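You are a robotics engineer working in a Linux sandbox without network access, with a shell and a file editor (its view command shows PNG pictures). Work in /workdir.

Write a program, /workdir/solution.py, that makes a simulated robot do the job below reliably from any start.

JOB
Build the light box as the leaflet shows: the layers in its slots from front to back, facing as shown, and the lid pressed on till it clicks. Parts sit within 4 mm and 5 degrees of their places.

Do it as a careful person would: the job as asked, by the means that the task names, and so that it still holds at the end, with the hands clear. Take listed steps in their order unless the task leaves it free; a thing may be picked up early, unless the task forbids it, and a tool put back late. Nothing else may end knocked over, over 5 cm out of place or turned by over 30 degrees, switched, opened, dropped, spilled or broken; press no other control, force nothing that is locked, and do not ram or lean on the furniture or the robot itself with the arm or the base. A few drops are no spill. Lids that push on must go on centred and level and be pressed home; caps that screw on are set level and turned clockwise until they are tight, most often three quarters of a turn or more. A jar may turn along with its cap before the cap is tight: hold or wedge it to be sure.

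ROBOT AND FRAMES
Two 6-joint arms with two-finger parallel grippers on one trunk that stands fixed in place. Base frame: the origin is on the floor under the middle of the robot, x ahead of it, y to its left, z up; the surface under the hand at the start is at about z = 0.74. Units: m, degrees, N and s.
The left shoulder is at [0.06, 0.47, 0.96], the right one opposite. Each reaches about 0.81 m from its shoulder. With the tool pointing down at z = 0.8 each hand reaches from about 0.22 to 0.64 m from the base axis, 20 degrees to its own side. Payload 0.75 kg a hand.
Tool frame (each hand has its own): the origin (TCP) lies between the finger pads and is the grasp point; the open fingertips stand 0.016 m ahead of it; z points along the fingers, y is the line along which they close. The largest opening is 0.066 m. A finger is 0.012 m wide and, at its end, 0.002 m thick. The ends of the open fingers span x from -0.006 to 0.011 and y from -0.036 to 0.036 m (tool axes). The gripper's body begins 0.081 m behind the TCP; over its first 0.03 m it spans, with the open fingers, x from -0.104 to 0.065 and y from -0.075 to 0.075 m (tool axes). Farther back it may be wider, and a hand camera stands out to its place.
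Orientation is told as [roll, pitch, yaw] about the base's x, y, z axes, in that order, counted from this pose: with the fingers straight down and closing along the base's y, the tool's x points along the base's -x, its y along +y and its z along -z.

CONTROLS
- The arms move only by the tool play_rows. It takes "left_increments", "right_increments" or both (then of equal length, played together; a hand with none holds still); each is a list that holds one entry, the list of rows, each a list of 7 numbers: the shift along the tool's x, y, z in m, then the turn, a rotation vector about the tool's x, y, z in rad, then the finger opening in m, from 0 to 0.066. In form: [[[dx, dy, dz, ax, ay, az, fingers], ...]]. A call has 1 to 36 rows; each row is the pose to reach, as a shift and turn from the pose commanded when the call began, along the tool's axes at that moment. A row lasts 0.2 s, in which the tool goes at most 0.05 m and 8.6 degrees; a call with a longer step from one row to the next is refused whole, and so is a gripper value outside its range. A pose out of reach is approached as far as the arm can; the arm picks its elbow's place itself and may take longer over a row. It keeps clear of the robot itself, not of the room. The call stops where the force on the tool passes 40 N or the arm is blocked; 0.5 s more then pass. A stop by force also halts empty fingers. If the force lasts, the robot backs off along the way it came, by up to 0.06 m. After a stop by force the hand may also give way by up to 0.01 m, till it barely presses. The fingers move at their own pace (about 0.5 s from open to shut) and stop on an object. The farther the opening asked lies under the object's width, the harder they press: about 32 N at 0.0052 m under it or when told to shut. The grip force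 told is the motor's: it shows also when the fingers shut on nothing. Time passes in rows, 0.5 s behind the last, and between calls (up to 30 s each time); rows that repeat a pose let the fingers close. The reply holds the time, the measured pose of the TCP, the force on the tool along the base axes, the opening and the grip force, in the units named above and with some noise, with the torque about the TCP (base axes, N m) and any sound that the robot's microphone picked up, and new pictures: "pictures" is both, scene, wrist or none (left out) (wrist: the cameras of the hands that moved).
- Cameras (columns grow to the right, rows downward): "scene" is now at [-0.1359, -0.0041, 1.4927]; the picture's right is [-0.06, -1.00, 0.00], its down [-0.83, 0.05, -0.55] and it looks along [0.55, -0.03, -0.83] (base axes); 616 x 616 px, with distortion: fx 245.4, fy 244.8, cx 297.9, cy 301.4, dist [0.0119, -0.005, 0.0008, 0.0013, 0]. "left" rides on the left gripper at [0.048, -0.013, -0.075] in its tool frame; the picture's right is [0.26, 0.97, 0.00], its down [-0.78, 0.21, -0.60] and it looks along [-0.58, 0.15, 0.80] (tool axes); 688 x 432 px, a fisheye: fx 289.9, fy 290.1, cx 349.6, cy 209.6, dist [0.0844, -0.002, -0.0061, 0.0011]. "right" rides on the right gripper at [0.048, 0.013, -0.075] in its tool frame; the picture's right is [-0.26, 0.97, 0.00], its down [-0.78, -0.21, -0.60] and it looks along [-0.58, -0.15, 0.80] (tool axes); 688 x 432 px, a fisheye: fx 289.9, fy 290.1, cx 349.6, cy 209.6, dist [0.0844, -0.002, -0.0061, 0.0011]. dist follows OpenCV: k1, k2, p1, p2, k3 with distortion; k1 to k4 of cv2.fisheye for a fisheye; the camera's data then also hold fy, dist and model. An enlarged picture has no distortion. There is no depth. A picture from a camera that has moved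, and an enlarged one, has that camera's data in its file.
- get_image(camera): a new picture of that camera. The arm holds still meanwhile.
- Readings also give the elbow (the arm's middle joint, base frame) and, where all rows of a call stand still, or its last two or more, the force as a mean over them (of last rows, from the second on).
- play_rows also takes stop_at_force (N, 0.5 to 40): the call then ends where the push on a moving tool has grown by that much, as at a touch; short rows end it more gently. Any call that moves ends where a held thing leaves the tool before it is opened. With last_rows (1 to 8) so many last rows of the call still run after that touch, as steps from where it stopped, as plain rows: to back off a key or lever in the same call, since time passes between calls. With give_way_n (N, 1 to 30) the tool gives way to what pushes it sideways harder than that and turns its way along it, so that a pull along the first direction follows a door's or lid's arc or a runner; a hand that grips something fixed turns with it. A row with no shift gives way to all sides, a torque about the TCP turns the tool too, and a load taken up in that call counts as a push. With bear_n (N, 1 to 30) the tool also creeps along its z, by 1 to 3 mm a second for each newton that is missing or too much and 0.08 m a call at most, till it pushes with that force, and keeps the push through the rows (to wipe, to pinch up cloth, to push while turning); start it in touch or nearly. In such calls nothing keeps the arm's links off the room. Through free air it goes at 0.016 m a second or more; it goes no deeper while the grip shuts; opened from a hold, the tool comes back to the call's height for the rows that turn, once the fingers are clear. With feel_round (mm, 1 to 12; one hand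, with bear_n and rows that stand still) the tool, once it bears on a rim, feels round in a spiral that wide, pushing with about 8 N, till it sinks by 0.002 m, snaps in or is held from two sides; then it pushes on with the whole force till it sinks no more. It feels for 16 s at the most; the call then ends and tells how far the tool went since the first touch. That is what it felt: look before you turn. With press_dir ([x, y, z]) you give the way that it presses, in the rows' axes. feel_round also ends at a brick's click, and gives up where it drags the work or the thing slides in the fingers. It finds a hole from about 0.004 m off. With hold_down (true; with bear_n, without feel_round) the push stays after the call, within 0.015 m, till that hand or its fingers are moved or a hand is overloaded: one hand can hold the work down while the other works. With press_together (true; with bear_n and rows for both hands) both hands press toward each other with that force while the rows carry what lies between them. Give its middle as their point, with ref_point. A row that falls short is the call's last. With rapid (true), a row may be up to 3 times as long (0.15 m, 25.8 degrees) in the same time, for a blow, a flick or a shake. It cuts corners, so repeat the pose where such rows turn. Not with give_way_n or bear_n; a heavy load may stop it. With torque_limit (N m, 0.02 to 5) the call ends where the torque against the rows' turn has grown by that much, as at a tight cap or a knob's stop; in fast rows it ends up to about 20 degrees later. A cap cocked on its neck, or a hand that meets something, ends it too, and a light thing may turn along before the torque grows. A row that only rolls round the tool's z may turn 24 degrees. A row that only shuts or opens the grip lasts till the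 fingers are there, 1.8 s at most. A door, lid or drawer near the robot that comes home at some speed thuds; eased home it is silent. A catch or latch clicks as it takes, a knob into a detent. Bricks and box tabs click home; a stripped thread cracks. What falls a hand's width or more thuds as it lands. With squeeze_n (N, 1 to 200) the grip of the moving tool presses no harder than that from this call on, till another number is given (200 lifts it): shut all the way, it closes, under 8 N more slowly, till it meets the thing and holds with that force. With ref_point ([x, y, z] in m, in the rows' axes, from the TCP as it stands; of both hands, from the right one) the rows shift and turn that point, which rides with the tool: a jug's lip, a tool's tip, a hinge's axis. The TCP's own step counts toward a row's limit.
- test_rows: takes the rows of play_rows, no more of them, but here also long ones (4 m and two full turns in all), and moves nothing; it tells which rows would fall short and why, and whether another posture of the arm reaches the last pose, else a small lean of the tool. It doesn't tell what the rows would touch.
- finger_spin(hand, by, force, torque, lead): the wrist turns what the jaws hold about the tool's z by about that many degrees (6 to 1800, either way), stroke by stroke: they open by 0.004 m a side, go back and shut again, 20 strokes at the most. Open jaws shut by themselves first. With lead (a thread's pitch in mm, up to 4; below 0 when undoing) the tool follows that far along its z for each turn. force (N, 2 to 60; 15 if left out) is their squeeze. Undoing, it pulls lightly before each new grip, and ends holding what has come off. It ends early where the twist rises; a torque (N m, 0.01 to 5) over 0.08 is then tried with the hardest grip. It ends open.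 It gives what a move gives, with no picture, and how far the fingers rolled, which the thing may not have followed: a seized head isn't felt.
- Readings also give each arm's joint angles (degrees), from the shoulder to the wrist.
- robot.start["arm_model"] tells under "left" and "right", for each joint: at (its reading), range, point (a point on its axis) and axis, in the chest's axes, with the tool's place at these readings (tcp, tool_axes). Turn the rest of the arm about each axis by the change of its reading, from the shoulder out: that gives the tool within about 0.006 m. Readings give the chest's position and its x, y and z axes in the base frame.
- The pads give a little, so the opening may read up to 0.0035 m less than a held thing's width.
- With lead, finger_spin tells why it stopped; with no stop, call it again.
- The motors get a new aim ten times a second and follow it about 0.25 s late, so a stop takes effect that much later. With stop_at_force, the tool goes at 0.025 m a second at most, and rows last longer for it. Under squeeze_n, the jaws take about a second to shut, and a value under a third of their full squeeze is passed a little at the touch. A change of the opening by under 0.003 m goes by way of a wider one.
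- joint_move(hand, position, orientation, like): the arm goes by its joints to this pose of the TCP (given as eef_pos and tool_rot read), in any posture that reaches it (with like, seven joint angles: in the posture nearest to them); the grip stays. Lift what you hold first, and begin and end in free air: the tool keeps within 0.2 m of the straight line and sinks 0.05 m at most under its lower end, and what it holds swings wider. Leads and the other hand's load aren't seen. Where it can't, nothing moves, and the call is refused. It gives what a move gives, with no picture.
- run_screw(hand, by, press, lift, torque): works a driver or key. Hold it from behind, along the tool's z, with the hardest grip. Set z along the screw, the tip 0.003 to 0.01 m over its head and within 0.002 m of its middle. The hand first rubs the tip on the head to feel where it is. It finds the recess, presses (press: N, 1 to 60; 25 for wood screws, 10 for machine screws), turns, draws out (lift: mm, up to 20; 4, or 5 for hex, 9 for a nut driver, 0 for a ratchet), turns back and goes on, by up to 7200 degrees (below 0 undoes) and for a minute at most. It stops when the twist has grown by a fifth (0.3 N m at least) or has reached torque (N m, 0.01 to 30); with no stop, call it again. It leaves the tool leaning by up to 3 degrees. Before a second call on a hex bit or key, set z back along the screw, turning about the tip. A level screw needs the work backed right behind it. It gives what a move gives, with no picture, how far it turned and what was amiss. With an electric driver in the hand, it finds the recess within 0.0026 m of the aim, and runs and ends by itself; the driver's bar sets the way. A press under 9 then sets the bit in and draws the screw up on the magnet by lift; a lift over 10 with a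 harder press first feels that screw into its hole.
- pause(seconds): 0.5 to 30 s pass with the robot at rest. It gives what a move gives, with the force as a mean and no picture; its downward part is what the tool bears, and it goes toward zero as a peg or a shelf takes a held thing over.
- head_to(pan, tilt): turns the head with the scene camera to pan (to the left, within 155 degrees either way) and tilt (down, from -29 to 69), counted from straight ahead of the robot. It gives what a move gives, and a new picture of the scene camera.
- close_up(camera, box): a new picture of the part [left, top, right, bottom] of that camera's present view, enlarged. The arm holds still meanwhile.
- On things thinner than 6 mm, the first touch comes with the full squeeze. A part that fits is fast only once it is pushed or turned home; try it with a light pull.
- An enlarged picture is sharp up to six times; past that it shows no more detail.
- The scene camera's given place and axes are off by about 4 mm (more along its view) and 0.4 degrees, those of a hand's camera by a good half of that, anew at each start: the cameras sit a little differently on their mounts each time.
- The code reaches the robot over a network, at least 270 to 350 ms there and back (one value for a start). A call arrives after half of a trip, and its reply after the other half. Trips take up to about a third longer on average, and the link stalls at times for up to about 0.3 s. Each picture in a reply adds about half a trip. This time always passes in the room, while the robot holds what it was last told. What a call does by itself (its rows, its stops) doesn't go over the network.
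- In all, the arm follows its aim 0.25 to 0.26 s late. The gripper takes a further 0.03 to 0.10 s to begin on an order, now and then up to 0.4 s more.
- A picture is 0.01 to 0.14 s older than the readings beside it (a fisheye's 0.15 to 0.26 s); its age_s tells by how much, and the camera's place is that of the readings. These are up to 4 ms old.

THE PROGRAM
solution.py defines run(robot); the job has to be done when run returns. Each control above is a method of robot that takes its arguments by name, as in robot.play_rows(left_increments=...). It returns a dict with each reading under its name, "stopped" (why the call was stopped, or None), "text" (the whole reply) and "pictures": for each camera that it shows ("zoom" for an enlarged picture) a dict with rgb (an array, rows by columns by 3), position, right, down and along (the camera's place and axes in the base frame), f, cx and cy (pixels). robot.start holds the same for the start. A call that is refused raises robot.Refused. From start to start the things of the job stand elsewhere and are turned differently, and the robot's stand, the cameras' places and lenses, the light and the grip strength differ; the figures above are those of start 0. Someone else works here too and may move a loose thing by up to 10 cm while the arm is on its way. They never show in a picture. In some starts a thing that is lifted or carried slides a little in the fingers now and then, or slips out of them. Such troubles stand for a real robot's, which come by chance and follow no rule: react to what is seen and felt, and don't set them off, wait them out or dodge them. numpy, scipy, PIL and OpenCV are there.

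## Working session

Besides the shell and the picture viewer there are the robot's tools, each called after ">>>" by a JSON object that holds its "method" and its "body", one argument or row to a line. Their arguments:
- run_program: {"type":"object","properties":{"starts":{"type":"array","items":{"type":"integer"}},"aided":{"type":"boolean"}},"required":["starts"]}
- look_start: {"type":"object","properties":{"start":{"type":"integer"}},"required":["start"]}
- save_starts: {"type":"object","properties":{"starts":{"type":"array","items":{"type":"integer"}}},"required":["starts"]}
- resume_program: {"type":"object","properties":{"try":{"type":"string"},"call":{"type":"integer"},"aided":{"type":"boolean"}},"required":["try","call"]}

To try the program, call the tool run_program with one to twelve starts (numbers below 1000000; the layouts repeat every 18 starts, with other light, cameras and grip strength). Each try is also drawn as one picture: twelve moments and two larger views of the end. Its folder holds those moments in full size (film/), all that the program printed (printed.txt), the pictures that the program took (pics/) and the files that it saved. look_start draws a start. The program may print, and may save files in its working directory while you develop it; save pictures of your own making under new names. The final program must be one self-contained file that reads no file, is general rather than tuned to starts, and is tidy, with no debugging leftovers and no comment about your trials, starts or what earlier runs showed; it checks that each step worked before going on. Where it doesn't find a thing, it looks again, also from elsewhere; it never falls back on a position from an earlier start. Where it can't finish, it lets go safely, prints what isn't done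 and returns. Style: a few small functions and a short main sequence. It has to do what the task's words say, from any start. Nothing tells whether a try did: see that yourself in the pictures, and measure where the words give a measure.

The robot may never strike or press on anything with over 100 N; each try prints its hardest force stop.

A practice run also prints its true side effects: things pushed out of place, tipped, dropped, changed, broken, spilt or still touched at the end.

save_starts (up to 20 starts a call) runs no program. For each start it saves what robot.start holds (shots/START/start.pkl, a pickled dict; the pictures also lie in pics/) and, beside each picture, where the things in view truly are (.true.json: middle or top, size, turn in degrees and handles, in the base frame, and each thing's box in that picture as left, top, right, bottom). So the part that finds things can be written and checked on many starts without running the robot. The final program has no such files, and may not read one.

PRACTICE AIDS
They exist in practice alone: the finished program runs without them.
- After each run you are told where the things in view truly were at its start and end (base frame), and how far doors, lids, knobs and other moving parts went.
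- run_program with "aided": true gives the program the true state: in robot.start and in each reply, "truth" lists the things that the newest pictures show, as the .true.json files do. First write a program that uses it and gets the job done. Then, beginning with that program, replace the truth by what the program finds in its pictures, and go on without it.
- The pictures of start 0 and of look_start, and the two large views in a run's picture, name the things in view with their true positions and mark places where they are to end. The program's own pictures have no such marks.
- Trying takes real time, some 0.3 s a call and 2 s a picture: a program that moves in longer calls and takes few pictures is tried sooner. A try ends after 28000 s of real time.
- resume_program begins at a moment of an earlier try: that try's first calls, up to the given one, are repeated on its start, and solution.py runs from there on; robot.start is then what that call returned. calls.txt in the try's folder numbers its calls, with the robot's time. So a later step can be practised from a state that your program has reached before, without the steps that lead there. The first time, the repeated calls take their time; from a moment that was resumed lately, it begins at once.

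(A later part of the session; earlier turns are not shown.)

```bash
cd /workdir && cat src/p3_arm.py src/p4_bench.py
```

```text
# ---------------------------------------------------------------- arms

class Listener:
    """The robot, with a note of whether any of its replies told of a click."""

    def __init__(self, robot):
        self.robot, self.start, self.Refused, self.clicked = robot, robot.start, robot.Refused, False

    def __getattr__(self, control):
        def call(**arguments):
            reply = getattr(self.robot, control)(**arguments)
            self.clicked |= any(sound in reply["text"].partition("heard")[2] for sound in ("snap", "click"))
            return reply
        return call


class Arm:
    """One arm. Poses are true ones: the readings corrected by what the hand's camera last saw."""

    FRICTION = np.array([0.25, 0.65, 0.45, 0.15, 0.1, 0.3])
    LIMITS = np.array([(-160, 160), (-60, 75), (0, 135), (-150, 150), (22, 118), (-165, 165)])

    def __init__(self, robot, name):
        self.robot, self.name, self.side = robot, name, -1 if name == "left" else 1
        model = robot.start["arm_model"][name]
        chest = pose(np.transpose(robot.start["chest axes"]), robot.start["chest position"])
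        points = 1000 * apply(chest, [model["point"][k] for k in (1, 3, 5)] + [model["tcp"]])
        self.shoulder, self.links = points[0], np.linalg.norm(np.diff(points, axis=0), axis=1)
        self.reading, self.hand = Body(), Thing("hand", hand_boxes(66))
        self.hand.parent, self.opening, self.held = self.reading, 66, None
        self.sag, self.way, self.aim, self.aim_known = np.zeros(6), np.zeros(6), None, False
        self.offset_at_rest, self.grip, self.origin, self.unloaded = np.eye(4), None, None, None
        self.read(robot.start)
        self.camera = Camera(robot, name, self.hand)

    def read(self, reply):
        self.reply, self.width = reply, 1000 * reply[self.name + "_gripper_width"]
        position = np.multiply(reply[self.name + "_eef_pos"], 1000)
        self.reading.T = shift(*position) @ turn("xyz", reply[self.name + "_tool_rot"]) @ turn("y", 180)
        self.hand.reshape(hand_boxes(self.width))

    def forward(self, q):
        upper, fore, tool = (shift(z=length) for length in self.links)
        return shift(*self.shoulder) @ turn("ZY", q[:2]) @ upper @ turn("y", q[2]) @ fore @ turn("ZYZ", q[3:]) @ tool

    def joints(self, T):
        upper, fore, tool = self.links
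        w = apply(T, (0, 0, -tool)) - self.shoulder
        elbow = np.arccos(np.clip((w @ w - upper ** 2 - fore ** 2) / (2 * upper * fore), -1, 0.99))
        lift = np.arctan2(np.hypot(*w[:2]), w[2]) - np.arctan2(fore * np.sin(elbow), upper + fore * np.cos(elbow))
        q = np.degrees([np.arctan2(w[1], w[0]), lift, elbow])
        wrist = inv(turn("ZY", (q[0], q[1] + q[2]))) @ T
        return np.r_[q, Rotation.from_matrix(wrist[:3, :3]).as_euler("ZYZ", degrees=True)]

    def strain(self, T):
        """0 for a tool pose in easy reach, 1 at the limit, more beyond it."""
        stretch = np.linalg.norm(apply(T, (0, 0, -self.links[2])) - self.shoulder)
        if stretch > 600:
            return (stretch - 530) / 60
        q = self.joints(T)
        spare = np.minimum(q - self.LIMITS[:, 0], self.LIMITS[:, 1] - q).min()
        return max(0, (stretch - 530) / 60, 1 - spare / 12)

    def jump(self, T):
        """Goes to a pose in free air by the joints, after which the commanded pose is known."""
        angles = Rotation.from_matrix((T @ turn("y", 180))[:3, :3]).as_euler("xyz", degrees=True)
        self.read(self.robot.joint_move(hand=self.name, position=(T[:3, 3] / 1000).tolist(),
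                                        orientation=angles.tolist(), like=self.reply[self.name + "_joint angles"]))
        self.aim, self.aim_known = T, True
        self.sag = self.joints(T) - self.joints(self.reading.T) - self.way * self.FRICTION

    def play(self, aims, **options):
        """Sends commanded poses as rows."""
        aims = [T for A, B in zip([self.aim] + aims, aims) for T in between(A, B, 45, 8)]
        for first in range(0, len(aims), 36):
            steps = [gap(self.aim, T) for T in aims[first:first + 36]]
            rows = [np.r_[v[:3] / 1000, np.radians(v[3:]), self.opening / 1000].tolist() for v in steps]
            lead = inv(self.reading.T) @ self.aim
            self.read(self.robot.play_rows(**{self.name + "_increments": [rows]}, **options))
            self.aim = self.aim @ twist(steps[-1])
            if self.reply["stopped"] or options:
                self.aim, self.aim_known = self.reading.T @ lead, False
            if self.reply["stopped"] and not options:
                raise Trouble(f"the {self.name} arm was stopped: {self.reply['stopped']}")

    def follow(self, path, free=True):
        """Runs through joint angles, commanding each joint ahead by its sag and friction."""
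        start = last = self.joints(self.reading.T)
        aims = []
        for q in path:
            self.way = np.clip(self.way + (q - last) / 0.15, -1, 1)
            aims.append(self.forward(q + self.sag + self.way * self.FRICTION))
            last = q
        self.play(aims)
        now = self.joints(self.reading.T)
        lead = last + self.way * self.FRICTION - now
        note_move(self, start, last, now)  # dev
        self.way = np.where(np.abs(now - start) > 0.4, self.way, np.clip(lead / self.FRICTION, -1, 1))
        self.sag += (0.7 if free else 0.2) * np.clip(lead - self.way * self.FRICTION, -1.5, 1.5)

    def move(self, *goals, step=25, free=True):
        """Takes the tool along straight lines."""
        path = [T for A, B in zip((self.hand.T,) + goals, goals) for T in between(A, B, step)]
        self.follow([self.joints(T @ inv(self.hand.offset)) for T in path], free)

    def swing(self, goal):
        """Takes the tool to a pose by turning all joints evenly."""
        a, b = self.joints(self.reading.T), self.joints(goal @ inv(self.hand.offset))
        self.follow(np.linspace(a, b, int(np.abs((b - a) / (3, 3, 4, 6, 6, 6)).max()) + 2)[1:])

    def carry(self, *goals, **how):
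        """Takes the held thing to poses."""
        self.held.trail = [self.held.T]
        self.move(*(T @ inv(self.held.offset) for T in goals), **how)
        if not self.holds():
            self.held.lose("slipped out of the fingers")

    def holds(self):
        """Whether there is anything between the shut fingers."""
        widths = [self.width]
        while len(widths) < 4 and np.mean(widths) < 0.35:
            self.read(self.robot.pause(seconds=0.5))
            widths.append(self.width)
        return np.mean(widths) > 0.23

    def settle(self, body, goal, points, tolerance, tries=8):
        """Nudges the hand or what it holds till its points lie within tolerance of their goal."""
        for attempt in range(tries + 1):
            error = np.abs(apply(inv(goal) @ body.T, points) - points).max(0)
            if (error < tolerance).all() or attempt == tries:
                note("settle", attempt, error)  # dev
                return (error < tolerance).all()
            self.move(goal @ inv(body.T) @ self.hand.T, step=3)

    def fingers(self, opening):
        self.opening = opening
        self.play([self.aim] * 2)


# ---------------------------------------------------------------- the bench and what is on it

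STANDING = (4, 4, 0.7, 0.25, 0.25, 2.5)
IN_GROOVE = (3, 1, 0.5, 2, 0.2, 0.6)
IN_FINGERS = (5, 5, 5, 2, 2.5, 2)
SLIDES = [turn("xy", angles) for angles in itertools.product((0, -6, 6), repeat=2)] + [turn("y", a) for a in (-14, 14)]
FOUND = 0.42


class Bench:
    """The robot and all that it knows about the things in front of it."""

    def __init__(self, robot):
        self.robot, self.head = robot, Camera(robot, "scene")
        self.arms = [Arm(robot, "left"), Arm(robot, "right")]
        self.cameras = [self.head] + [arm.camera for arm in self.arms]
        self.board, self.frame = Thing("board", board_boxes()), Thing("frame", frame_boxes())
        self.lid, self.layers = Thing("lid", lid_boxes()), [Layer(name) for name in LAYERS]
        self.knob, self.frame.T, self.lid.T = knob_outline(self.lid), NOWHERE, NOWHERE
        self.things = [self.board, self.frame, self.lid, self.knob] + self.layers
        self.scene = self.things + [arm.hand for arm in self.arms]

    def spare(self, arm):
        return self.arms[arm is self.arms[0]]

    def sight(self, arm, doubt=1.0, view=None):
        """Finds where a hand truly is from what its camera sees."""
        view, before = view or arm.camera.wide(), arm.hand.offset
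        fixed = [thing for thing in self.things if all(thing is not other.held for other in self.arms)]
        results = []
        for arm.hand.offset, scale in ((before, doubt), (before, 1.5), (np.eye(4), 1.5), (np.eye(4), 0.8)):
            spread = scale * np.array([5, 5, 5, 2, 2, 2])
            results.append((orient(arm.hand, view, fixed, self.scene, arm.hand.T, spread), arm.hand.offset))
            if results[-1][0] > FOUND + 0.05:
                break
        quality, arm.hand.offset = max(results, key=lambda result: result[0])
        note_sight(self, arm, view, [r[0] for r in results], before)  # dev
        if quality < FOUND - 0.1:
            arm.hand.offset = before
            raise Trouble(f"the {arm.name} hand's camera does not show what was expected")
        return view

    def standing(self, T):
        """The nearest pose in which a thing stands level on the board or on the table."""
        x, y, z, _, _, yaw = gap(self.board.T, T)
        return self.board.T @ shift(x, y, 0 if abs(x) < 350 else -BOARD_THICKNESS) @ turn("z", yaw)

    def locate(self, thing, view=None):
        """Finds the frame or the lid standing where it was, or near there."""
        thing.T = before = self.standing(thing.T)
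        middle = apply(before, (0, 0, 50))
        view = view or self.head.zoom(middle, 170)
        quality = track(thing, [view], self.scene, STANDING)
        note("locate", thing.name, quality, gap(before, thing.T), thing=thing, views=[view], bench=self)  # dev
        if quality < 0.88 * thing.quality or np.abs(gap(before, thing.T)).max() > 4:
            tracked = quality, thing.T
            search(thing, self.head.zoom(middle, 250), self.scene,
                   [before @ turn("z", yaw) for yaw in range(-32, 33, 4)], grid(before, 115, 115, 5), STANDING)
            searched = track(thing, [self.head.zoom(apply(thing.T, (0, 0, 50)), 170)], self.scene, STANDING), thing.T
            quality, thing.T = max(tracked, searched, key=lambda result: result[0])
        if quality < FOUND:
            thing.T = before
            thing.lose("is not where it was")
        thing.quality, thing.lost = quality, False

    def confirm(self, thing):
        """Looks whether a thing still stands in its place."""
        if thing.fallen:
            return
        if thing not in self.layers:
            self.locate(thing)
        elif track(thing, [self.head.zoom(apply(thing.T, (0, 0, 70)), 150)], self.scene, IN_GROOVE) < FOUND:
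            thing.lose("is not where it was")

    def look_for(self, thing):
        """Searches the board and the table beside it for the frame or the lid, with one camera after another."""
        areas = [self.standing(self.board.T @ shift(x, 20)) for x in (0, -440, 440)]
        yaws = range(-90, 270 if thing is self.frame else 90, 5)
        for camera in self.cameras:
            results = [(0.0, thing.T)]
            for area in areas:
                offsets = grid(area, 150, 200)
                if thing is self.lid:
                    offsets = offsets[~self.frame.contains(apply(inv(self.frame.T), area[:3, 3] + offsets), 40)]
                view = camera.zoom(apply(area, (0, 0, 40)), 270)
                poses = [area @ turn("z", yaw) for yaw in yaws]
                results.append((search(thing, view, self.scene, poses, offsets, STANDING), thing.T))
            thing.quality, thing.T = max(results, key=lambda result: result[0])
            if thing.quality > FOUND + 0.08:
                return
        raise Trouble(f"the {thing.name} was not found")

    def rise(self, arm, height=235):
        """Lifts a hand straight up till it is clear of everything on the board."""
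        missing = height - gap(self.board.T, arm.hand.T)[2]
        if missing > 10:
            arm.move(shift(z=missing) @ arm.hand.T)
        if not arm.aim_known:
            arm.jump(arm.aim)

    def rest(self, *arms):
        """Takes hands out of the way, to where their cameras see the board's front from the side."""
        for arm in arms:
            goal = self.board.T @ grasp(305 * arm.side, -200, 270, 90 + 76 * arm.side, 25)
            if np.abs(gap(goal, arm.hand.T)).max() > 25:
                self.rise(arm)
                arm.opening = 66
                arm.hand.offset = arm.offset_at_rest
                arm.swing(goal)


def find_board(bench):
    """Finds the board and levels the head camera by it."""
    guess = shift(470, 40, 748) @ turn("z", -90)
    for pan, tilt in ((4, 48), (-8, 42), (16, 54)):
        bench.head.read(bench.robot.head_to(pan=pan, tilt=tilt))
        bench.head.gain[:] = 1
        search(bench.board, bench.head.zoom(guess[:3, 3], 600), [bench.board],
               [guess @ turn("z", yaw) for yaw in range(-30, 31, 2)], grid(guess, 280, 160, 7), (6, 6, 6, 0.4, 0.4, 1))
        view = bench.head.zoom(apply(bench.board.T, (0, 0, 30)), 400)
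        if find_layers(bench, view):
            level = shift(*bench.board.T[:3, 3]) @ turn("z", gap(np.eye(4), bench.board.T)[5])
            bench.head.T = level @ inv(bench.board.T) @ bench.head.T
            bench.board.T = level
            return
    raise Trouble("the board with its nine layers was not found")


def find_layers(bench, view):
    """Tells by colour which layer stands in which groove, then fits each of them."""
    board, layers = bench.board, bench.layers
    scene = [board] + layers
    grooves = [shift(x, y) for x, ys in RACKS.items() for y in ys]
    bars = [[apply(board.T @ groove @ turn("x", lean), TOP_BAR) for lean in (-3, -1.5, 0, 1.5, 3)] for groove in grooves]
    cost = [np.median(unlike(view.sample(view.project(bars)), layer.colour), 2).min(1) for layer in layers]
    for layer, k in zip(layers, linear_sum_assignment(cost)[1]):
        layer.parent, layer.offset, layer.groove = board, grooves[k], grooves[k]
    balance(view, layers, scene)
    views = [view] + [bench.head.zoom(apply(board.T, (x, 0, 50)), 190) for x in RACKS]
    for spread in ((3, 3, 3, 0.3, 0.3, 0.4), (2, 2, 2, 0.3, 0.3, 0.3)):
        board.T = fit(scene, views, scene, board.T, spread)[0] @ board.T
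        qualities = [track(layer, views, scene, IN_GROOVE) for layer in layers]
    note("layers", np.array(qualities), views=views, bench=bench)  # dev
    return min(qualities) > FOUND


def find_window(bench):
    """Tells the frame's front from its back by the edges of its window."""
    frame, results = bench.frame, []
    views = [camera.zoom(apply(frame.T, (0, 0, 60)), 170) for camera in bench.cameras]
    for frame.T in (frame.T, frame.T @ turn("z", 180)):
        track(frame, views, bench.scene, STANDING)
        quality = fit([window_outline(frame)], views, bench.scene, frame.T, np.multiply(STANDING, 0.1))[1]
        results.append((quality, frame.T))
    frame.T = max(results, key=lambda result: result[0])[1]
    note("window", [round(r[0], 2) for r in results], thing=frame)  # dev


def views_from_above(bench, places):
    """Pictures of places on the board from both hands, which hover on several sides of them."""
    views = []
    for arm in bench.arms:
        for (x, y), yaw in itertools.product(places, (100, 20)):
            tool = bench.board.T @ grasp(x, y, 80, 90 + yaw * arm.side, 25) @ shift(z=-220)
            if arm.strain(tool) < 1:
                arm.swing(tool)
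                with contextlib.suppress(Trouble):
                    views.append(bench.sight(arm, 1.2).freeze(arm.hand))
        bench.rest(arm)
    return views


def find_again(bench, thing):
    """Finds a lost thing: the lid or a layer in any pose below the way it was carried, else by a wide search."""
    ends = [gap(bench.board.T, T)[:2] for T in thing.trail + [thing.T]]
    middle, last = np.mean(ends, 0), thing.T
    guess = pose(last[:3, :3], apply(bench.board.T, (*middle, 70)))
    spread = np.r_[np.ptp(ends, axis=0) / 3 + 40, 40, 40, 50, 25]
    thing.parent, thing.offset, thing.edges, thing.fallen = None, NOWHERE, thing.outline, False
    if thing is not bench.frame:
        views = views_from_above(bench, ends if np.ptp(ends, axis=0).max() > 100 else [middle])
        views.append(bench.head.zoom(guess[:3, 3], 3 * spread[:2].max() + 80))
        thing.T = last
        DEV["hunt"](bench, thing, views, guess, spread)  # dev
        thing.fallen = hunt(thing, views, bench.things, guess, spread) > FOUND
        note("fallen", thing.name, gap(bench.board.T, thing.T), views=views, bench=bench)  # dev
    if not thing.fallen:
        thing.T = last
        if thing in bench.layers:
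            thing.lose("was not found")
        bench.look_for(thing)
    thing.lost, thing.trail = False, []


def survey(bench):
    """Clears the view, finds all things and checks each hand's camera against its fingers."""
    for arm in bench.arms:
        arm.jump(shift(*arm.shoulder) @ grasp(240, 0, 110, 45 * arm.side, 10))
    find_board(bench)
    bench.look_for(bench.frame)
    bench.look_for(bench.lid)
    for arm in bench.arms:
        bench.rest(arm)
        fingers = finger_outline(arm.hand, arm.width, arm.camera.offset[:3, 3])
        view, before = arm.camera.wide(), arm.camera.offset
        if orient(arm.camera, view, [fingers], [], arm.camera.T, (2, 2, 3, 0.1, 0.1, 0.2)) < FOUND:
            arm.camera.offset = before
        note("mount", arm.name, gap(before, arm.camera.offset))  # dev
        balance(bench.sight(arm, 1.5, view), bench.layers, bench.scene)
        arm.offset_at_rest = arm.hand.offset
    find_window(bench)
```

```bash
cd /workdir && cat src/p5_steps.py
```

```text
# ---------------------------------------------------------------- taking and setting down

def take(bench, arm, thing, grip, opening, widths):
    """Brings the open fingers over a thing, looks again, closes them on it and checks the hold."""
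    bench.rest(bench.spare(arm))
    bench.rise(arm)
    arm.opening = opening
    planned = thing.T
    arm.swing(raised(planned @ grip, max(60, 200 - gap(bench.board.T, planned @ grip)[2])))
    for height, doubt in ((35, 1.0), (12, 0.5)):
        bench.confirm(thing)
        if np.abs(gap(planned, thing.T)).max() > 12:
            raise Trouble(f"the {thing.name} has been moved")
        bench.sight(arm, doubt)
        arm.move(raised(thing.T @ grip, height), step=12)
    arm.settle(arm.hand, thing.T @ grip, [PADS], (1.5, 1.5, 1.5))
    arm.fingers(0)
    note("took", thing.name, arm.width, gap(thing.T @ grip, arm.hand.T), thing=thing)  # dev
    thing.attach(arm.hand)
    arm.held, arm.grip, arm.origin, arm.unloaded = thing, grip, thing.T, arm.sag.copy()
    if not (arm.holds() and widths[0] < arm.width < widths[1]):
        release(arm, None, opening)
        thing.lose("was missed by the fingers")


def release(arm, onto, opening):
    """Opens the fingers and draws them up off the thing."""
    arm.held.attach(onto)
    arm.held.trail, arm.held = [], None
    arm.fingers(opening)
    arm.move(raised(arm.hand.T, 35), step=6)


def set_down(bench, arm, goal, opening):
    """Lowers the held frame or lid till it stands, and lets go."""
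    thing = arm.held
    if thing.T[2, 3] > goal[2, 3] + 40:
        arm.carry(shift(z=25) @ goal)
    arm.carry(shift(z=4) @ goal, step=8, free=False)
    arm.sag = arm.unloaded
    arm.carry(goal, step=2, free=False)
    v = gap(goal, thing.T)
    thing.T, thing.quality, thing.fallen = goal @ twist(v * (1, 1, 0, 0, 0, 1)), 1.0, False
    release(arm, None, opening)
    bench.rise(arm)


def aloft(bench, thing, T):
    """The pose above T in which a thing clears the layers."""
    lowest = apply(inv(bench.board.T) @ T, thing.outline[:, 0])[:, 2].min()
    return shift(z=152 - lowest) @ T


def fly(bench, arm, goal):
    """Draws the held thing straight up and carries it above a pose."""
    thing = arm.held
    up = aloft(bench, thing, thing.T)
    if up[2, 3] > thing.T[2, 3] + 25:
        arm.carry(shift(z=25) @ thing.T, step=5, free=False)
    arm.carry(up)
    arm.carry(*(aloft(bench, thing, T) for T in between(up, aloft(bench, thing, goal), 24, 4.4)))


def easiest(options):
    """Of (arm, tool poses, handicap, result) the result that strains its arm least."""
    rated = [(max(map(arm.strain, poses)), handicap, result) for arm, poses, handicap, result in options]
    if not rated:
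        raise Trouble("there is no room for the fingers")
    return min(rated, key=lambda entry: entry[0] ** 2 + entry[1] + 9 * (entry[0] > 1))[::2]


# ---------------------------------------------------------------- making room

def layer_grasp(bench, layer, frame_pose):
    """The strain and the (arm, grip) with which a layer is best taken to its slot."""
    seat = frame_pose @ layer.seat
    stations = (layer.T, layer.T @ shift(z=120), seat, seat @ shift(z=120))
    grips = [(arm, tilt, grasp(layer.tab, 0, 109, 90 + 90 * arm.side, tilt))
             for arm in bench.arms for tilt in (22, 30, 38, 46)]
    return easiest((arm, [T @ grip for T in stations], (tilt / 50) ** 2, (arm, grip)) for arm, tilt, grip in grips)


def rim_grasp(bench, layer, frame_pose):
    """The same for a fallen layer, which may be taken anywhere along its top, clear of the other things."""
    seat, others = frame_pose @ layer.seat, [thing for thing in bench.things if thing is not layer]
    stations = (layer.T, aloft(bench, layer, layer.T), seat @ shift(z=20), seat @ shift(z=130))
    spots = [(layer.tab, 109), (layer.tab, 114)] + [(x, 97) for x in range(-60, 61, 15) if abs(x - layer.tab) > 12]
    options = []
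    for (x, z), yaw, tilt in itertools.product(spots, (0, 180), range(-70, 71, 10)):
        grip = grasp(x, 0, z, yaw, tilt)
        crowd = sum(crowding(others, raised(layer.T @ grip, height), opening, 2.5)
                    for height, opening in ((15, 18), (0, 18), (0, 9), (0, 2)))
        handicap = crowd / 10 + abs(z - 109) / 40 + (tilt / 70) ** 2 + 2 * (1 + (layer.T @ grip)[2, 2])
        options += [(arm, [T @ grip for T in stations], handicap, (arm, grip)) for arm in bench.arms if crowd < 20]
    return easiest(options)


def work_spot(bench):
    """The pose at the front of the lane between the racks in which the frame is easiest to fill."""
    spots = [(abs(yaw) / 150, bench.board.T @ shift(x, -78 + abs(yaw) / 2) @ turn("z", yaw))
             for yaw in (-20, -10, 0, 10, 20) for x in np.linspace(-1, 1, 3) * (32 - 0.7 * abs(yaw))]
    return min(spots, key=lambda s: s[0] + max(layer_grasp(bench, layer, s[1])[0] for layer in bench.layers))[1]


def lid_grasp(bench, goals):
    """The strain and the (arm, grip, goal) with which the lid is best taken to one of some poses."""
    lid = bench.lid
    grips = [(tilt, grasp(0, 0, LID_TOP + 11, yaw, tilt)) for yaw in range(0, 360, 30) for tilt in (0, 12, 24, 36)]
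    others = [bench.board, bench.frame] + bench.layers
    grips = [(tilt, grip) for tilt, grip in grips if not crowding(others, lid.T @ grip, 50, 2)]
    routes = [[lid.T] + between(aloft(bench, lid, lid.T), aloft(bench, lid, goal), 70, 15) + [goal] for goal in goals]
    return easiest((arm, [T @ grip for T in route], tilt / 40, (arm, grip, route[-1]))
                   for arm in bench.arms for tilt, grip in grips for route in routes)


def lift_lid(bench, goals):
    """Takes the lid by its knob and carries it above one of some poses, just over the layers."""
    strain, (arm, grip, goal) = lid_grasp(bench, goals)
    note("lid grasp", arm.name, strain, gap(np.eye(4), grip))  # dev
    if strain > 1.15:
        raise Trouble("the lid is out of reach")
    take(bench, arm, bench.lid, grip, 50, (18, 30))
    fly(bench, arm, goal)
    return arm, goal


def set_lid_aside(bench):
    """Puts the lid on the table beside the board, by the arm that is nearer to the work."""
    bench.confirm(bench.lid)
    if abs(gap(bench.board.T, bench.lid.T)[0]) > 360:
        return
    side = min(bench.arms, key=lambda arm: np.linalg.norm(arm.shoulder - work_spot(bench)[:3, 3])).side
    place = bench.board.T @ shift(425 * side, -40, -BOARD_THICKNESS)
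    arm, goal = lift_lid(bench, [place @ turn("z", yaw) for yaw in (90, -90, 60, -120, 120, -60)])
    set_down(bench, arm, goal, 50)
    bench.locate(bench.lid)


def frame_routes(bench, spot):
    """Ways for the frame to the spot: to the middle of the lane, round either way, then across."""
    frame = bench.frame.T
    x, y = gap(bench.board.T, spot)[:2]
    yaw = gap(frame, spot)[5]
    middle = pose(frame[:3, :3], apply(bench.board.T, (x if abs(yaw) < 15 else 0, y, 0)))
    for angle in (yaw, yaw - 360 * np.sign(yaw)):
        turning = [middle @ turn("z", a) for a in np.linspace(0, angle, int(abs(angle) / 12) + 2)[1:]]
        yield [frame] + between(frame, middle, 25) + turning + between(turning[-1], spot, 25)


def shift_frame(bench, spot):
    """Takes the frame by a wall and moves it as far toward the spot as one hold allows."""
    walls = [(0, 50, 0), (0, -49, 0), (72, 0, 90), (-72, 0, 90)]
    plans = []
    for route, arm, (x, y, yaw), flip, tilt in itertools.product(frame_routes(bench, spot), bench.arms, walls,
                                                                 (0, 180), (0, 15, 30, 42)):
        grip = grasp(x, y, FRAME_TOP - 13, yaw + flip, tilt)
        strains = list(itertools.takewhile(lambda s: s < 1, (arm.strain(T @ grip) for T in route)))
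        if len(strains) > 1:
            cost = len(route) - len(strains) + max(strains) ** 2 + tilt / 60 + 0.3 * (y < 0)
            plans.append((cost, arm, grip, route[1:len(strains)]))
    for cost, arm, grip, route in sorted(plans, key=lambda plan: plan[0]):
        if not any(crowding(bench.layers + [bench.lid], T @ grip, 36, 6) for T in (bench.frame.T, route[-1])):
            note("frame plan", arm.name, cost, gap(np.eye(4), grip), len(route))  # dev
            take(bench, arm, bench.frame, grip, 36, (1, 20))
            arm.carry(shift(z=12) @ bench.frame.T, step=4)
            arm.carry(*(shift(z=10) @ T for T in route), step=13, free=False)
            return set_down(bench, arm, route[-1], 36)
    raise Trouble("the frame is out of reach")


def bring_frame(bench):
    """Brings the frame to where both arms reach all its slots."""
    spot = work_spot(bench)
    note("spot", gap(bench.board.T, spot))  # dev
    for _ in range(5):
        bench.locate(bench.frame)
        if (np.abs(gap(spot, bench.frame.T)) < (14, 14, 5, 3, 3, 7)).all():
            return
        shift_frame(bench, spot)
    raise Trouble("the frame did not get to the front of the board")


# ---------------------------------------------------------------- building

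CORNERS = np.array([(-69, 0, 0), (69, 0, 0)])


def two_views(bench, arm, point, doubt):
    """Pictures of a place from the head and from the hand that is not at work."""
    spare = bench.spare(arm)
    views = [camera.zoom(point, 175) for camera in (bench.head, spare.camera)]
    if np.linalg.norm(apply(inv(bench.frame.T), point)[:2]) < 80:
        bench.locate(bench.frame, views[0])
    bench.sight(spare, doubt, views[1])
    return views


def watch(bench, arm, doubt):
    """Measures where the held thing truly hangs."""
    held = arm.held
    views = two_views(bench, arm, apply(bench.standing(held.T), (0, 0, 120)), doubt)
    before = held.offset  # dev
    pivot = shift(*inv(held.offset)[:3, 3])
    guesses = [held.T @ pivot @ slide @ inv(pivot) for slide in SLIDES]
    quality = choose(held, guesses, views, bench.scene, np.multiply(doubt, IN_FINGERS), inv(held.offset))
    note("held", held.name, quality, gap(inv(before), inv(held.offset)), "in frame", gap(bench.frame.T, held.T), thing=held, views=views, bench=bench)  # dev
    if quality < FOUND:
        expected, middle = held.T, shift(*held.edges[:, 0].mean(0))
        if not arm.holds() or hunt(held, views, bench.scene, expected @ middle, (20, 10, 15, 8, 25, 8)) < FOUND - 0.05:
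            held.T = expected
            raise Trouble(f"the {held.name} is not in the fingers as it was")


def slide_in(bench, arm, seat, depth):
    """Lines the held layer up over a slot, sees that both corners enter it and slides it down."""
    layer = arm.held
    fly(bench, arm, seat.T)
    watch(bench, arm, 1.0)
    for _ in range(4):
        arm.carry(seat.T @ shift(z=depth + 24), seat.T @ shift(z=depth + 9), step=6)
        watch(bench, arm, 0.5)
        arm.settle(layer, seat.T @ shift(z=depth + 6), CORNERS, (1.5, 1.5, 3))
        arm.settle(layer, seat.T @ shift(z=depth + 2), CORNERS, (1.5, 2, 2), tries=4)
        arm.carry(seat.T @ shift(z=depth - 11), step=2.5, free=False)
        watch(bench, arm, 0.5)
        corners = apply(inv(seat.T) @ layer.T, CORNERS)
        note("entered", corners.ravel())  # dev
        if np.abs(corners[:, 1]).max() < 4.5 and corners[:, 2].max() < depth - 4:
            break
        arm.carry(shift(z=25) @ layer.T, step=5)
    else:
        raise Trouble(f"the {layer.name} did not go into its slot")
    lowest = 4 + 1.5 * max(0, 109 - apply(arm.grip, PADS)[2])
    for height in np.arange(lowest, depth - 5, 22)[::-1]:
        arm.carry(seat.T @ shift(z=height), step=5, free=False)
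        note("slide", gap(seat.T, layer.T), arm.reply[arm.name + "_contact_force"])  # dev
    release(arm, seat.parent, 9)
    layer.offset, layer.fallen = seat.offset, False


def take_layer(bench, layer):
    """Takes a layer with the arm that reaches both it and its slot, unless an arm holds it already."""
    for arm in bench.arms:
        if arm.held is layer:
            return arm
    plan, opening = (rim_grasp, 18) if layer.fallen else (layer_grasp, 26)
    strain, (arm, grip) = plan(bench, layer, bench.frame.T)
    if strain > 1.15 and not layer.fallen:
        bring_frame(bench)
        strain, (arm, grip) = plan(bench, layer, bench.frame.T)
    note("=== layer", layer.name, arm.name, strain, apply(grip, PADS), grip[:3, 2] * 100, grip[1, 1])  # dev
    if strain > 1.15:
        raise Trouble(f"the {layer.name} is out of reach")
    take(bench, arm, layer, grip, opening, (0, 2.1))
    return arm


def insert(layer, bench):
    """Puts a layer into its slot, unless it has fallen in by itself, and checks the height of its tab."""
    seat, arm = Body(bench.frame, layer.seat), bench.arms[0]
    if np.abs(gap(seat.T @ shift(z=90), layer.T @ shift(z=90))).max() > 3.5:
        arm = take_layer(bench, layer)
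        slide_in(bench, arm, seat, FRAME_TOP - FRAME_FLOOR)
    layer.parent, layer.offset, layer.edges = bench.frame, layer.seat, layer.tab_outline
    views = two_views(bench, arm, apply(bench.frame.T, (0, 0, 100)), 0.3)
    quality = track(layer, views, bench.scene, (1, 0.5, 3, 0.1, 0.3, 0.2))
    note("seated", layer.name, quality, gap(layer.seat, layer.offset), thing=layer, views=views, bench=bench)  # dev
    height, layer.offset = gap(layer.seat, layer.offset)[2], layer.seat
    if quality < FOUND or height > 2.5:
        layer.lose("is not seated")


LID_CORNERS = np.array(list(itertools.product((-80, 80), (-52, 52), [0])))


def lid_height(bench):
    """How high the lid's highest corner stands over the frame's foot."""
    return apply(inv(bench.frame.T) @ bench.lid.T, LID_CORNERS)[:, 2].max()


def set_lid_on(bench):
    """Lowers the lid, centred and level, over the frame's rim."""
    lid, frame = bench.lid, bench.frame
    bench.confirm(lid)
    arm, _ = lift_lid(bench, [frame.T @ shift(z=LID_SEAT)])
    watch(bench, arm, 1.0)
    arm.settle(lid, frame.T @ shift(z=FRAME_TOP + 19), LID_CORNERS, (1.5, 1.5, 3))
    bench.robot.clicked = False
    for _ in range(6):
        arm.settle(lid, frame.T @ shift(z=FRAME_TOP + 5), LID_CORNERS, (1, 1, 2))
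        watch(bench, arm, 0.4)
        arm.settle(lid, frame.T @ shift(z=FRAME_TOP + 2), LID_CORNERS, (0.8, 0.8, 1.5))
        for height in (FRAME_TOP - 2, LID_SEAT, LID_SEAT - 2):
            arm.carry(frame.T @ shift(z=height), step=2, free=False)
        watch(bench, arm, 0.4)
        if bench.robot.clicked or lid_height(bench) < FRAME_TOP - 2:
            return arm
    raise Trouble("the lid did not go over the frame's rim")


def press_lid(bench, arm):
    """Presses the held lid down, harder and harder till it clicks, then eases off and lets go."""
    def press(force):
        arm.play([arm.aim] * 8, bear_n=force, press_dir=(-arm.hand.T[2, :3]).tolist())
        note("press", force, gap(bench.frame.T, bench.lid.T), arm.reply[arm.name + "_contact_force"])  # dev

    for force in (16, 22, 30):
        if not bench.robot.clicked:
            press(force)
    press(1)
    bench.lid.T = bench.frame.T @ shift(z=LID_SEAT)
    release(arm, bench.frame, 50)


def close_lid(bench):
    """Puts the lid on and checks that it has clicked and sits on the frame."""
    lid = bench.lid
    bench.rest(*bench.arms)
    if not (bench.robot.clicked and lid.parent is bench.frame):
        press_lid(bench, set_lid_on(bench))
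        bench.rest(*bench.arms)
    views = two_views(bench, bench.arms[0], apply(bench.frame.T, (0, 0, 100)), 1.0)
    quality = track(lid, views, bench.scene, (1, 1, 3, 1, 1, 0.5))
    note("closed", quality, lid_height(bench), gap(bench.frame.T, lid.T), thing=lid, views=views, bench=bench)  # dev
    if not bench.robot.clicked:
        lid.lose("did not click")
    if quality < FOUND or lid_height(bench) > FRAME_TOP - 2:
        raise Trouble("the lid has clicked but does not seem to sit level")


# ---------------------------------------------------------------- the job

def put_back(bench, arm):
    """Sets the held thing down: the frame where it is, the lid where it was, a layer in its groove."""
    thing = arm.held
    if thing is bench.frame:
        set_down(bench, arm, bench.standing(thing.T), 36)
    elif thing is not bench.lid:
        slide_in(bench, arm, Body(bench.board, thing.groove), RACK_TOP)
    elif bench.robot.clicked and np.abs(gap(bench.frame.T @ shift(z=LID_SEAT), thing.T)).max() < 10:
        press_lid(bench, arm)
    else:
        fly(bench, arm, arm.origin)
        set_down(bench, arm, arm.origin, 50)


def free_hand(bench, arm, keep=()):
    """Empties a hand, unless it still holds one of the things to keep, and takes it out of the way."""
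    if arm.held and not arm.holds():
        arm.held.attach(None)
        arm.held.lost, arm.held = True, None
    if arm.held in keep:
        return
    if arm.held:
        put_back(bench, arm)
    arm.fingers(max(arm.opening, min(arm.width + 6, 66)))
    bench.rest(arm)


def recover(bench):
    """Frees the hands and finds again what was lost."""
    for arm in bench.arms:
        free_hand(bench, arm, bench.layers)
    with contextlib.suppress(Trouble):
        bench.locate(bench.frame)
    for thing in bench.things:
        if thing.lost:
            find_again(bench, thing)


def attempt(bench, step):
    """Tries a step a few times and tells whether it worked."""
    for again in range(5):
        try:
            if again and step is not survey:
                recover(bench)
            step(bench)
            return True
        except (Trouble, bench.robot.Refused) as trouble:
            print("Trouble:", trouble)
    return False


def stand_back(bench):
    """Leaves both hands empty and clear of the work."""
    for arm in bench.arms:
        with contextlib.suppress(Trouble, bench.robot.Refused):
            free_hand(bench, arm)
        with contextlib.suppress(Trouble, bench.robot.Refused):
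            if arm.held:
                release(arm, None, 40)
                bench.rest(arm)


def run(robot):
    bench = Bench(Listener(robot))
    dev_start(bench)  # dev
    if not attempt(bench, survey):
        print("Nothing is done: the parts were not found.")
        return
    steps = [("set the lid aside", set_lid_aside), ("bring the frame into reach", bring_frame)]
    steps += [(f"insert the {layer.name}", functools.partial(insert, layer)) for layer in bench.layers]
    steps += [("press the lid on", close_lid)]
    while steps and attempt(bench, steps[0][1]):
        steps.pop(0)
    stand_back(bench)
    print("Not done: " + ", ".join(name for name, _ in steps) if steps else "The light box is built.")
```

```bash
cd /workdir && cat src/dev.py ed.py hl.py tmp/w.py exp/drop2.py chk.py rec.sh; ls runs | tail -30
```

```text
# ======== development hooks
import pickle, time, os
np.set_printoptions(precision=1, suppress=True, linewidth=220)
DEV = dict(truth={}, truths={}, calls=0, moves=[], sights=[], n=0, clock=0)
def _short(n):
    w = n.split()
    return w[0] if w[0] in [k.split()[0] for k in LAYERS] else w[-1]
def draw(view, bench):
    im = np.uint8(view.rgb[..., ::-1]).copy()
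    for t in bench.things:
        for u in view.project(seen_edges(t, view, bench.scene)[0]):
            cv2.circle(im, tuple(int(a) for a in u * 16), 12, (255, 255, 0) if t.colour is None else (0, 0, 255), -1, cv2.LINE_AA, 4)
    return im
def note(*a, thing=None, views=(), bench=None):
    a = [round(float(x), 2) if isinstance(x, (float, np.floating)) else x for x in a]
    if thing is not None and _short(thing.name) in DEV['truth']:
        t = DEV['truth'][_short(thing.name)]
        c = apply(thing.T, (0, 0, {'frame': 60, 'lid': 25, 'board': 3}.get(thing.name, 59.5)))
        a += ['| est-true', c - np.array(t['centre']) * 1000, 'yaw', round(np.degrees(np.arctan2(thing.T[1, 0], thing.T[0, 0])), 1), t['yaw'], 'tilt', t['tilt']]
    for k, v in enumerate(views):
        os.makedirs('ov', exist_ok=True)
        cv2.imwrite('ov/%04d_%s%d.jpg' % (DEV['calls'], a[0], k), draw(v, bench), [1, 88])
    print('[%d]' % DEV['calls'], *a)
def note_move(arm, start, last, now):
    DEV['moves'].append((DEV['calls'], arm.name, start, last, now, arm.sag.copy(), arm.way.copy(), arm.held and arm.held.name))
def note_sight(bench, arm, view, q, before):
    DEV['sights'].append((DEV['calls'], arm.name, arm.joints(arm.reading.T), arm.reading.T, arm.hand.offset, max(q), arm.held and arm.held.name))
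    note('sight', arm.name, [round(x, 2) for x in q], gap(np.eye(4), arm.hand.offset), 'change', gap(before, arm.hand.offset), views=[view], bench=bench)
class Spy:
    def __init__(s, r): s._r = r; s.start = r.start; s.Refused = r.Refused
    def __getattr__(s, n):
        if n.startswith('_'): raise AttributeError(n)
        def f(**k):
            for a in DEV['bench'].arms if n == 'play_rows' and DEV.get('drop') is not None else ():
                rows = k.get(a.name + '_increments', [[]])[0]
                if a.held and rows:
                    i = min(int(DEV['drop'] / 0.2), len(rows)); DEV['drop'] -= 0.2 * len(rows) + 0.8
                    if DEV['drop'] < 0:
                        while len(rows) < min(i + 4, 36): rows.append(list(rows[-1]))
                        for row in rows[i:i + 3]: row[6] = (a.width + 6) / 1000
                        DEV['drop'] = None; print('[%d] !! DROP' % DEV['calls'], a.held.name, i, len(rows), gap(DEV['bench'].board.T, a.held.T)[:3])
            r = getattr(s._r, n)(**k)
            DEV['calls'] += 1; DEV['n'] += n == 'close_up'
            if r.get('truth'): DEV['truths'][DEV['calls']] = r['truth']
            for t in r.get('truth') or []: DEV['truth'][_short(t['name'])] = t
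            known = ('clock', 'left_', 'right_', 'chest', 'head pan', 'left joints', 'right joints', 'pictures', 'stops so far')
            extra = [l for l in r['text'].split('\n') if l and not l.startswith(known) and 'it has an f, cx' not in l]
            if extra or r['stopped']: print('[%d] !!' % DEV['calls'], n, r['stopped'], extra)
            b = DEV.get('bench')
            for a in b.arms if b else ():
                w = r.get(a.name + '_gripper_width')
                if a.held and w is not None and abs(w * 1000 - a.width) > 0.6: print('[%d] !! width' % DEV['calls'], a.held.name, a.width, w * 1000)
            return r
        return f
def _hunt(bench, thing, views, guess, spread):
    os.makedirs('hunt', exist_ok=True)
    pickle.dump(dict(name=thing.name, poses={t.name: t.T for t in bench.things}, tabs=[l.name for l in bench.layers if l.edges is l.tab_outline], guess=guess, spread=spread, truth=dict(DEV['truth']),
        views=[dict(rgb=np.uint8(v.rgb + 0.5), f=v.f, centre=v.centre, T=v.T, hands=[h.T for h in v.foreground]) for v in views]), open('hunt/%04d.pkl' % DEV['calls'], 'wb'))
DEV['hunt'] = _hunt
def dev_start(bench):
    DEV['bench'] = bench
def snapshot(tag):
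    b = DEV['bench']
    os.makedirs('snap', exist_ok=True)
    objs = [b, b.head] + [t for t in b.scene if t is not b.knob] + b.arms + [a.camera for a in b.arms] + [a.reading for a in b.arms] + [b.knob]
    class P(pickle.Pickler):
        def persistent_id(s, o):
            for i, x in enumerate(objs):
                if x is o: return i
    b.dev = dict(tag=tag, zooms=DEV['n'])
    P(open('snap/%04d.pkl' % DEV['calls'], 'wb')).dump([{k: v for k, v in o.__dict__.items() if k not in ('robot', 'lens', 'edges', 'outline', 'tab_outline')} for o in objs])
    if tag != 'watch': print('[%d] snapshot' % DEV['calls'], tag)
def restore(robot, path, start):
    class R: pass
    r = R(); r.start = pickle.load(open('/workdir/shots/%d/start.pkl' % (start % 18), 'rb'))
    b = Bench(r)
    objs = [b, b.head] + [t for t in b.scene if t is not b.knob] + b.arms + [a.camera for a in b.arms] + [a.reading for a in b.arms] + [b.knob]
    class U(pickle.Unpickler):
        def persistent_load(s, i): return objs[i]
    for o, d in zip(objs, U(open(path, 'rb')).load()):
        if o in b.things:
            for k in ('edges', 'low', 'high', 'seat', 'colour'): d.pop(k, None)
        if o is b: d.pop('scene'); d.pop('things')
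        o.__dict__.update(d)
    for l in b.layers:
        if l.parent is b.frame: l.edges = l.tab_outline; l.offset = l.seat
    if robot is not None: robot.start = r.start
    for o in [b, b.head] + b.arms + [a.camera for a in b.arms]: o.robot = robot
    DEV['bench'] = b; DEV['calls'] = int(os.path.basename(path)[:4])
    return b
def _wrap(name):
    f = globals()[name]
    def g(*a, **k):
        snapshot(name); return f(*a, **k)
    globals()[name] = g
for _n in ('set_lid_aside', 'shift_frame', 'insert', 'close_lid', 'watch'): _wrap(_n)
_run = run
def run(robot):
    t0 = time.time()
    try: (globals().get('experiment') or _run)(Spy(robot))
    except Exception:
        import traceback; print('Error', traceback.format_exc()[-700:])
    finally:
        pickle.dump({k: DEV[k] for k in ('moves', 'sights', 'truths')}, open('dev.pkl', 'wb'))
        print('real %d s, cpu %d s' % (time.time() - t0, time.process_time()))
        print((' ' * 200 + '\n') * 14)
def sub(path, a, b):
    path='/workdir/src/'+path
    s=open(path).read()
    assert s.count(a)==1, (path,a,s.count(a))
    open(path,'w').write(s.replace(a,b))
def between(path, a, b, new):
    path='/workdir/src/'+path
    s=open(path).read()
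    i=s.index(a); j=s.index(b,i) if b else len(s)
    open(path,'w').write(s[:i]+new+s[j:])
"""Offline loader for saved hunts."""
import pickle, glob, numpy as np, cv2, solution as S
from solution import *
S.note=lambda *a,**k: None
def load(f):
    d=pickle.load(open(f,'rb'))
    class B: pass
    b=B(); b.board,b.frame,b.lid=Thing('board',board_boxes()),Thing('frame',frame_boxes()),Thing('lid',lid_boxes())
    b.layers=[Layer(n) for n in LAYERS]; b.knob=knob_outline(b.lid); b.things=b.scene=[b.board,b.frame,b.lid,b.knob]+b.layers
    for t in b.things:
        t.T=d['poses'][t.name]
        if t.name in d['tabs']: t.edges=t.tab_outline
        if t.name==d['name']: b.thing=t
    b.views=[]
    for v in d['views']:
        c=Body(offset=v['T']); c.gain=np.float32(1)
        w=View(dict(f=v['f'],cx=v['centre'][0],cy=v['centre'][1],rgb=v['rgb']),c); w.rgb=np.float32(v['rgb'])
        for T in v['hands']:
            h=Thing('hand',hand_boxes(66)); h.T=T; w.foreground=[h]
        b.views.append(w)
    b.guess,b.spread=d['guess'],d['spread']; t=d['truth']
    b.truth=t[S._short(d['name'])]
    b.true=np.array(b.truth['centre'])*1000+apply(b.frame.T,(0,0,60))-np.array(t['frame']['centre'])*1000
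    return b
import sys; sys.path.insert(0,'/workdir')
from replay import *
import time
quiet()
log=[]
S.note=lambda *a,**k: log.append(a)
for d,n,b,t in moments(sys.argv[1],'watch'):
    arm,=[a for a in b.arms if a.held]; h=arm.held
    if S._short(h.name) not in sys.argv[2:]: continue
    first=(d,h.name)!=globals().get('prev'); prev=(d,h.name)
    log.clear(); t0=time.time()
    b.locate=lambda th,v: S.track(th,[v],b.scene,S.STANDING)
    try: S.watch(b,arm,1.0 if first else 0.5)
    except S.Trouble as e: print(d[5:],n,e); continue
    q=[a for a in log if a[0]=='choose'][-1][2]
    e=centre(h)-np.array(t[S._short(h.name)]['centre'])*1000-centre(b.frame)+np.array(t['frame']['centre'])*1000
    tilt=np.degrees(np.arccos(h.T[2,2]))
    if np.abs(e).max()>2.5 or max(q)-q[0]>0.03: print(d[5:],n,h.name,'q0 %.2f best %.2f'%(q[0],max(q)),e,'tilt %.1f'%tilt,t[S._short(h.name)]['tilt'],'%.1fs'%(time.time()-t0),flush=True)
_take = take
def experiment(robot):
    rng = np.random.default_rng(int(abs(robot.start['left_eef_pos'][0] * 1e4 + robot.start['right_eef_pos'][1] * 1e7 + robot.start['pictures']['scene']['f'] * 100)))
    done = set()
    def take(bench, arm, thing, *a):
        DEV['drop'] = None
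        _take(bench, arm, thing, *a)
        key = thing.name, bench.layers[-1].parent is bench.frame
        if key not in done and rng.uniform() < 0.45:
            DEV['drop'] = rng.uniform(2, 8) if rng.uniform() < 0.7 else rng.uniform(8, 16)
        done.add(key)
    globals()['take'] = take
    _run(robot)
"""Short report of a batch: troubles, sounds, verdict from the last truth (aided)."""
import sys,glob,re
for d in sorted(sum((glob.glob('runs/%s*'%a) for a in sys.argv[1:]),[])):
    print('==',d[5:]); last=''; n=''
    for l in open(d+'/printed.txt'):
        m=re.match(r'\[\d+\]',l)
        if m: n=m[0]
        if re.search(r'!!|^Trouble|^Not done|Error',l) and l!=last and "['heard: snap']" not in l: print('  ',('' if m else n),l.strip()[:210]); last=l
#!/bin/bash
for d in runs/$1*; do echo "== $d"; grep -E "!! (DROP|play_rows [^N])|^Trouble|^Not done|^The light|Error|\] (hunt|fallen|closed)" $d/printed.txt | sed -E 's/(hunt [a-z ]+ [^ ]+)( [0-9.\/-]+ [0-9.\/-]+)( [0-9.\/-]+)+/\1\2/; s/  +/ /g' | cut -c1-${2:-150} | uniq -c | sed 's/^ *1 //'; done
013_start88
014_start72
014_start88
015_start73
015_start78
015_start80
015_start81
015_start83
015_start87
016_start100
016_start102
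016_start103
016_start104
016_start107
016_start80
016_start90
016_start92
016_start93
016_start94
016_start95
016_start97
017_start109
017_start114
017_start117
018_start109
018_start114
018_start116
018_start119
018_start123
018_start124
```

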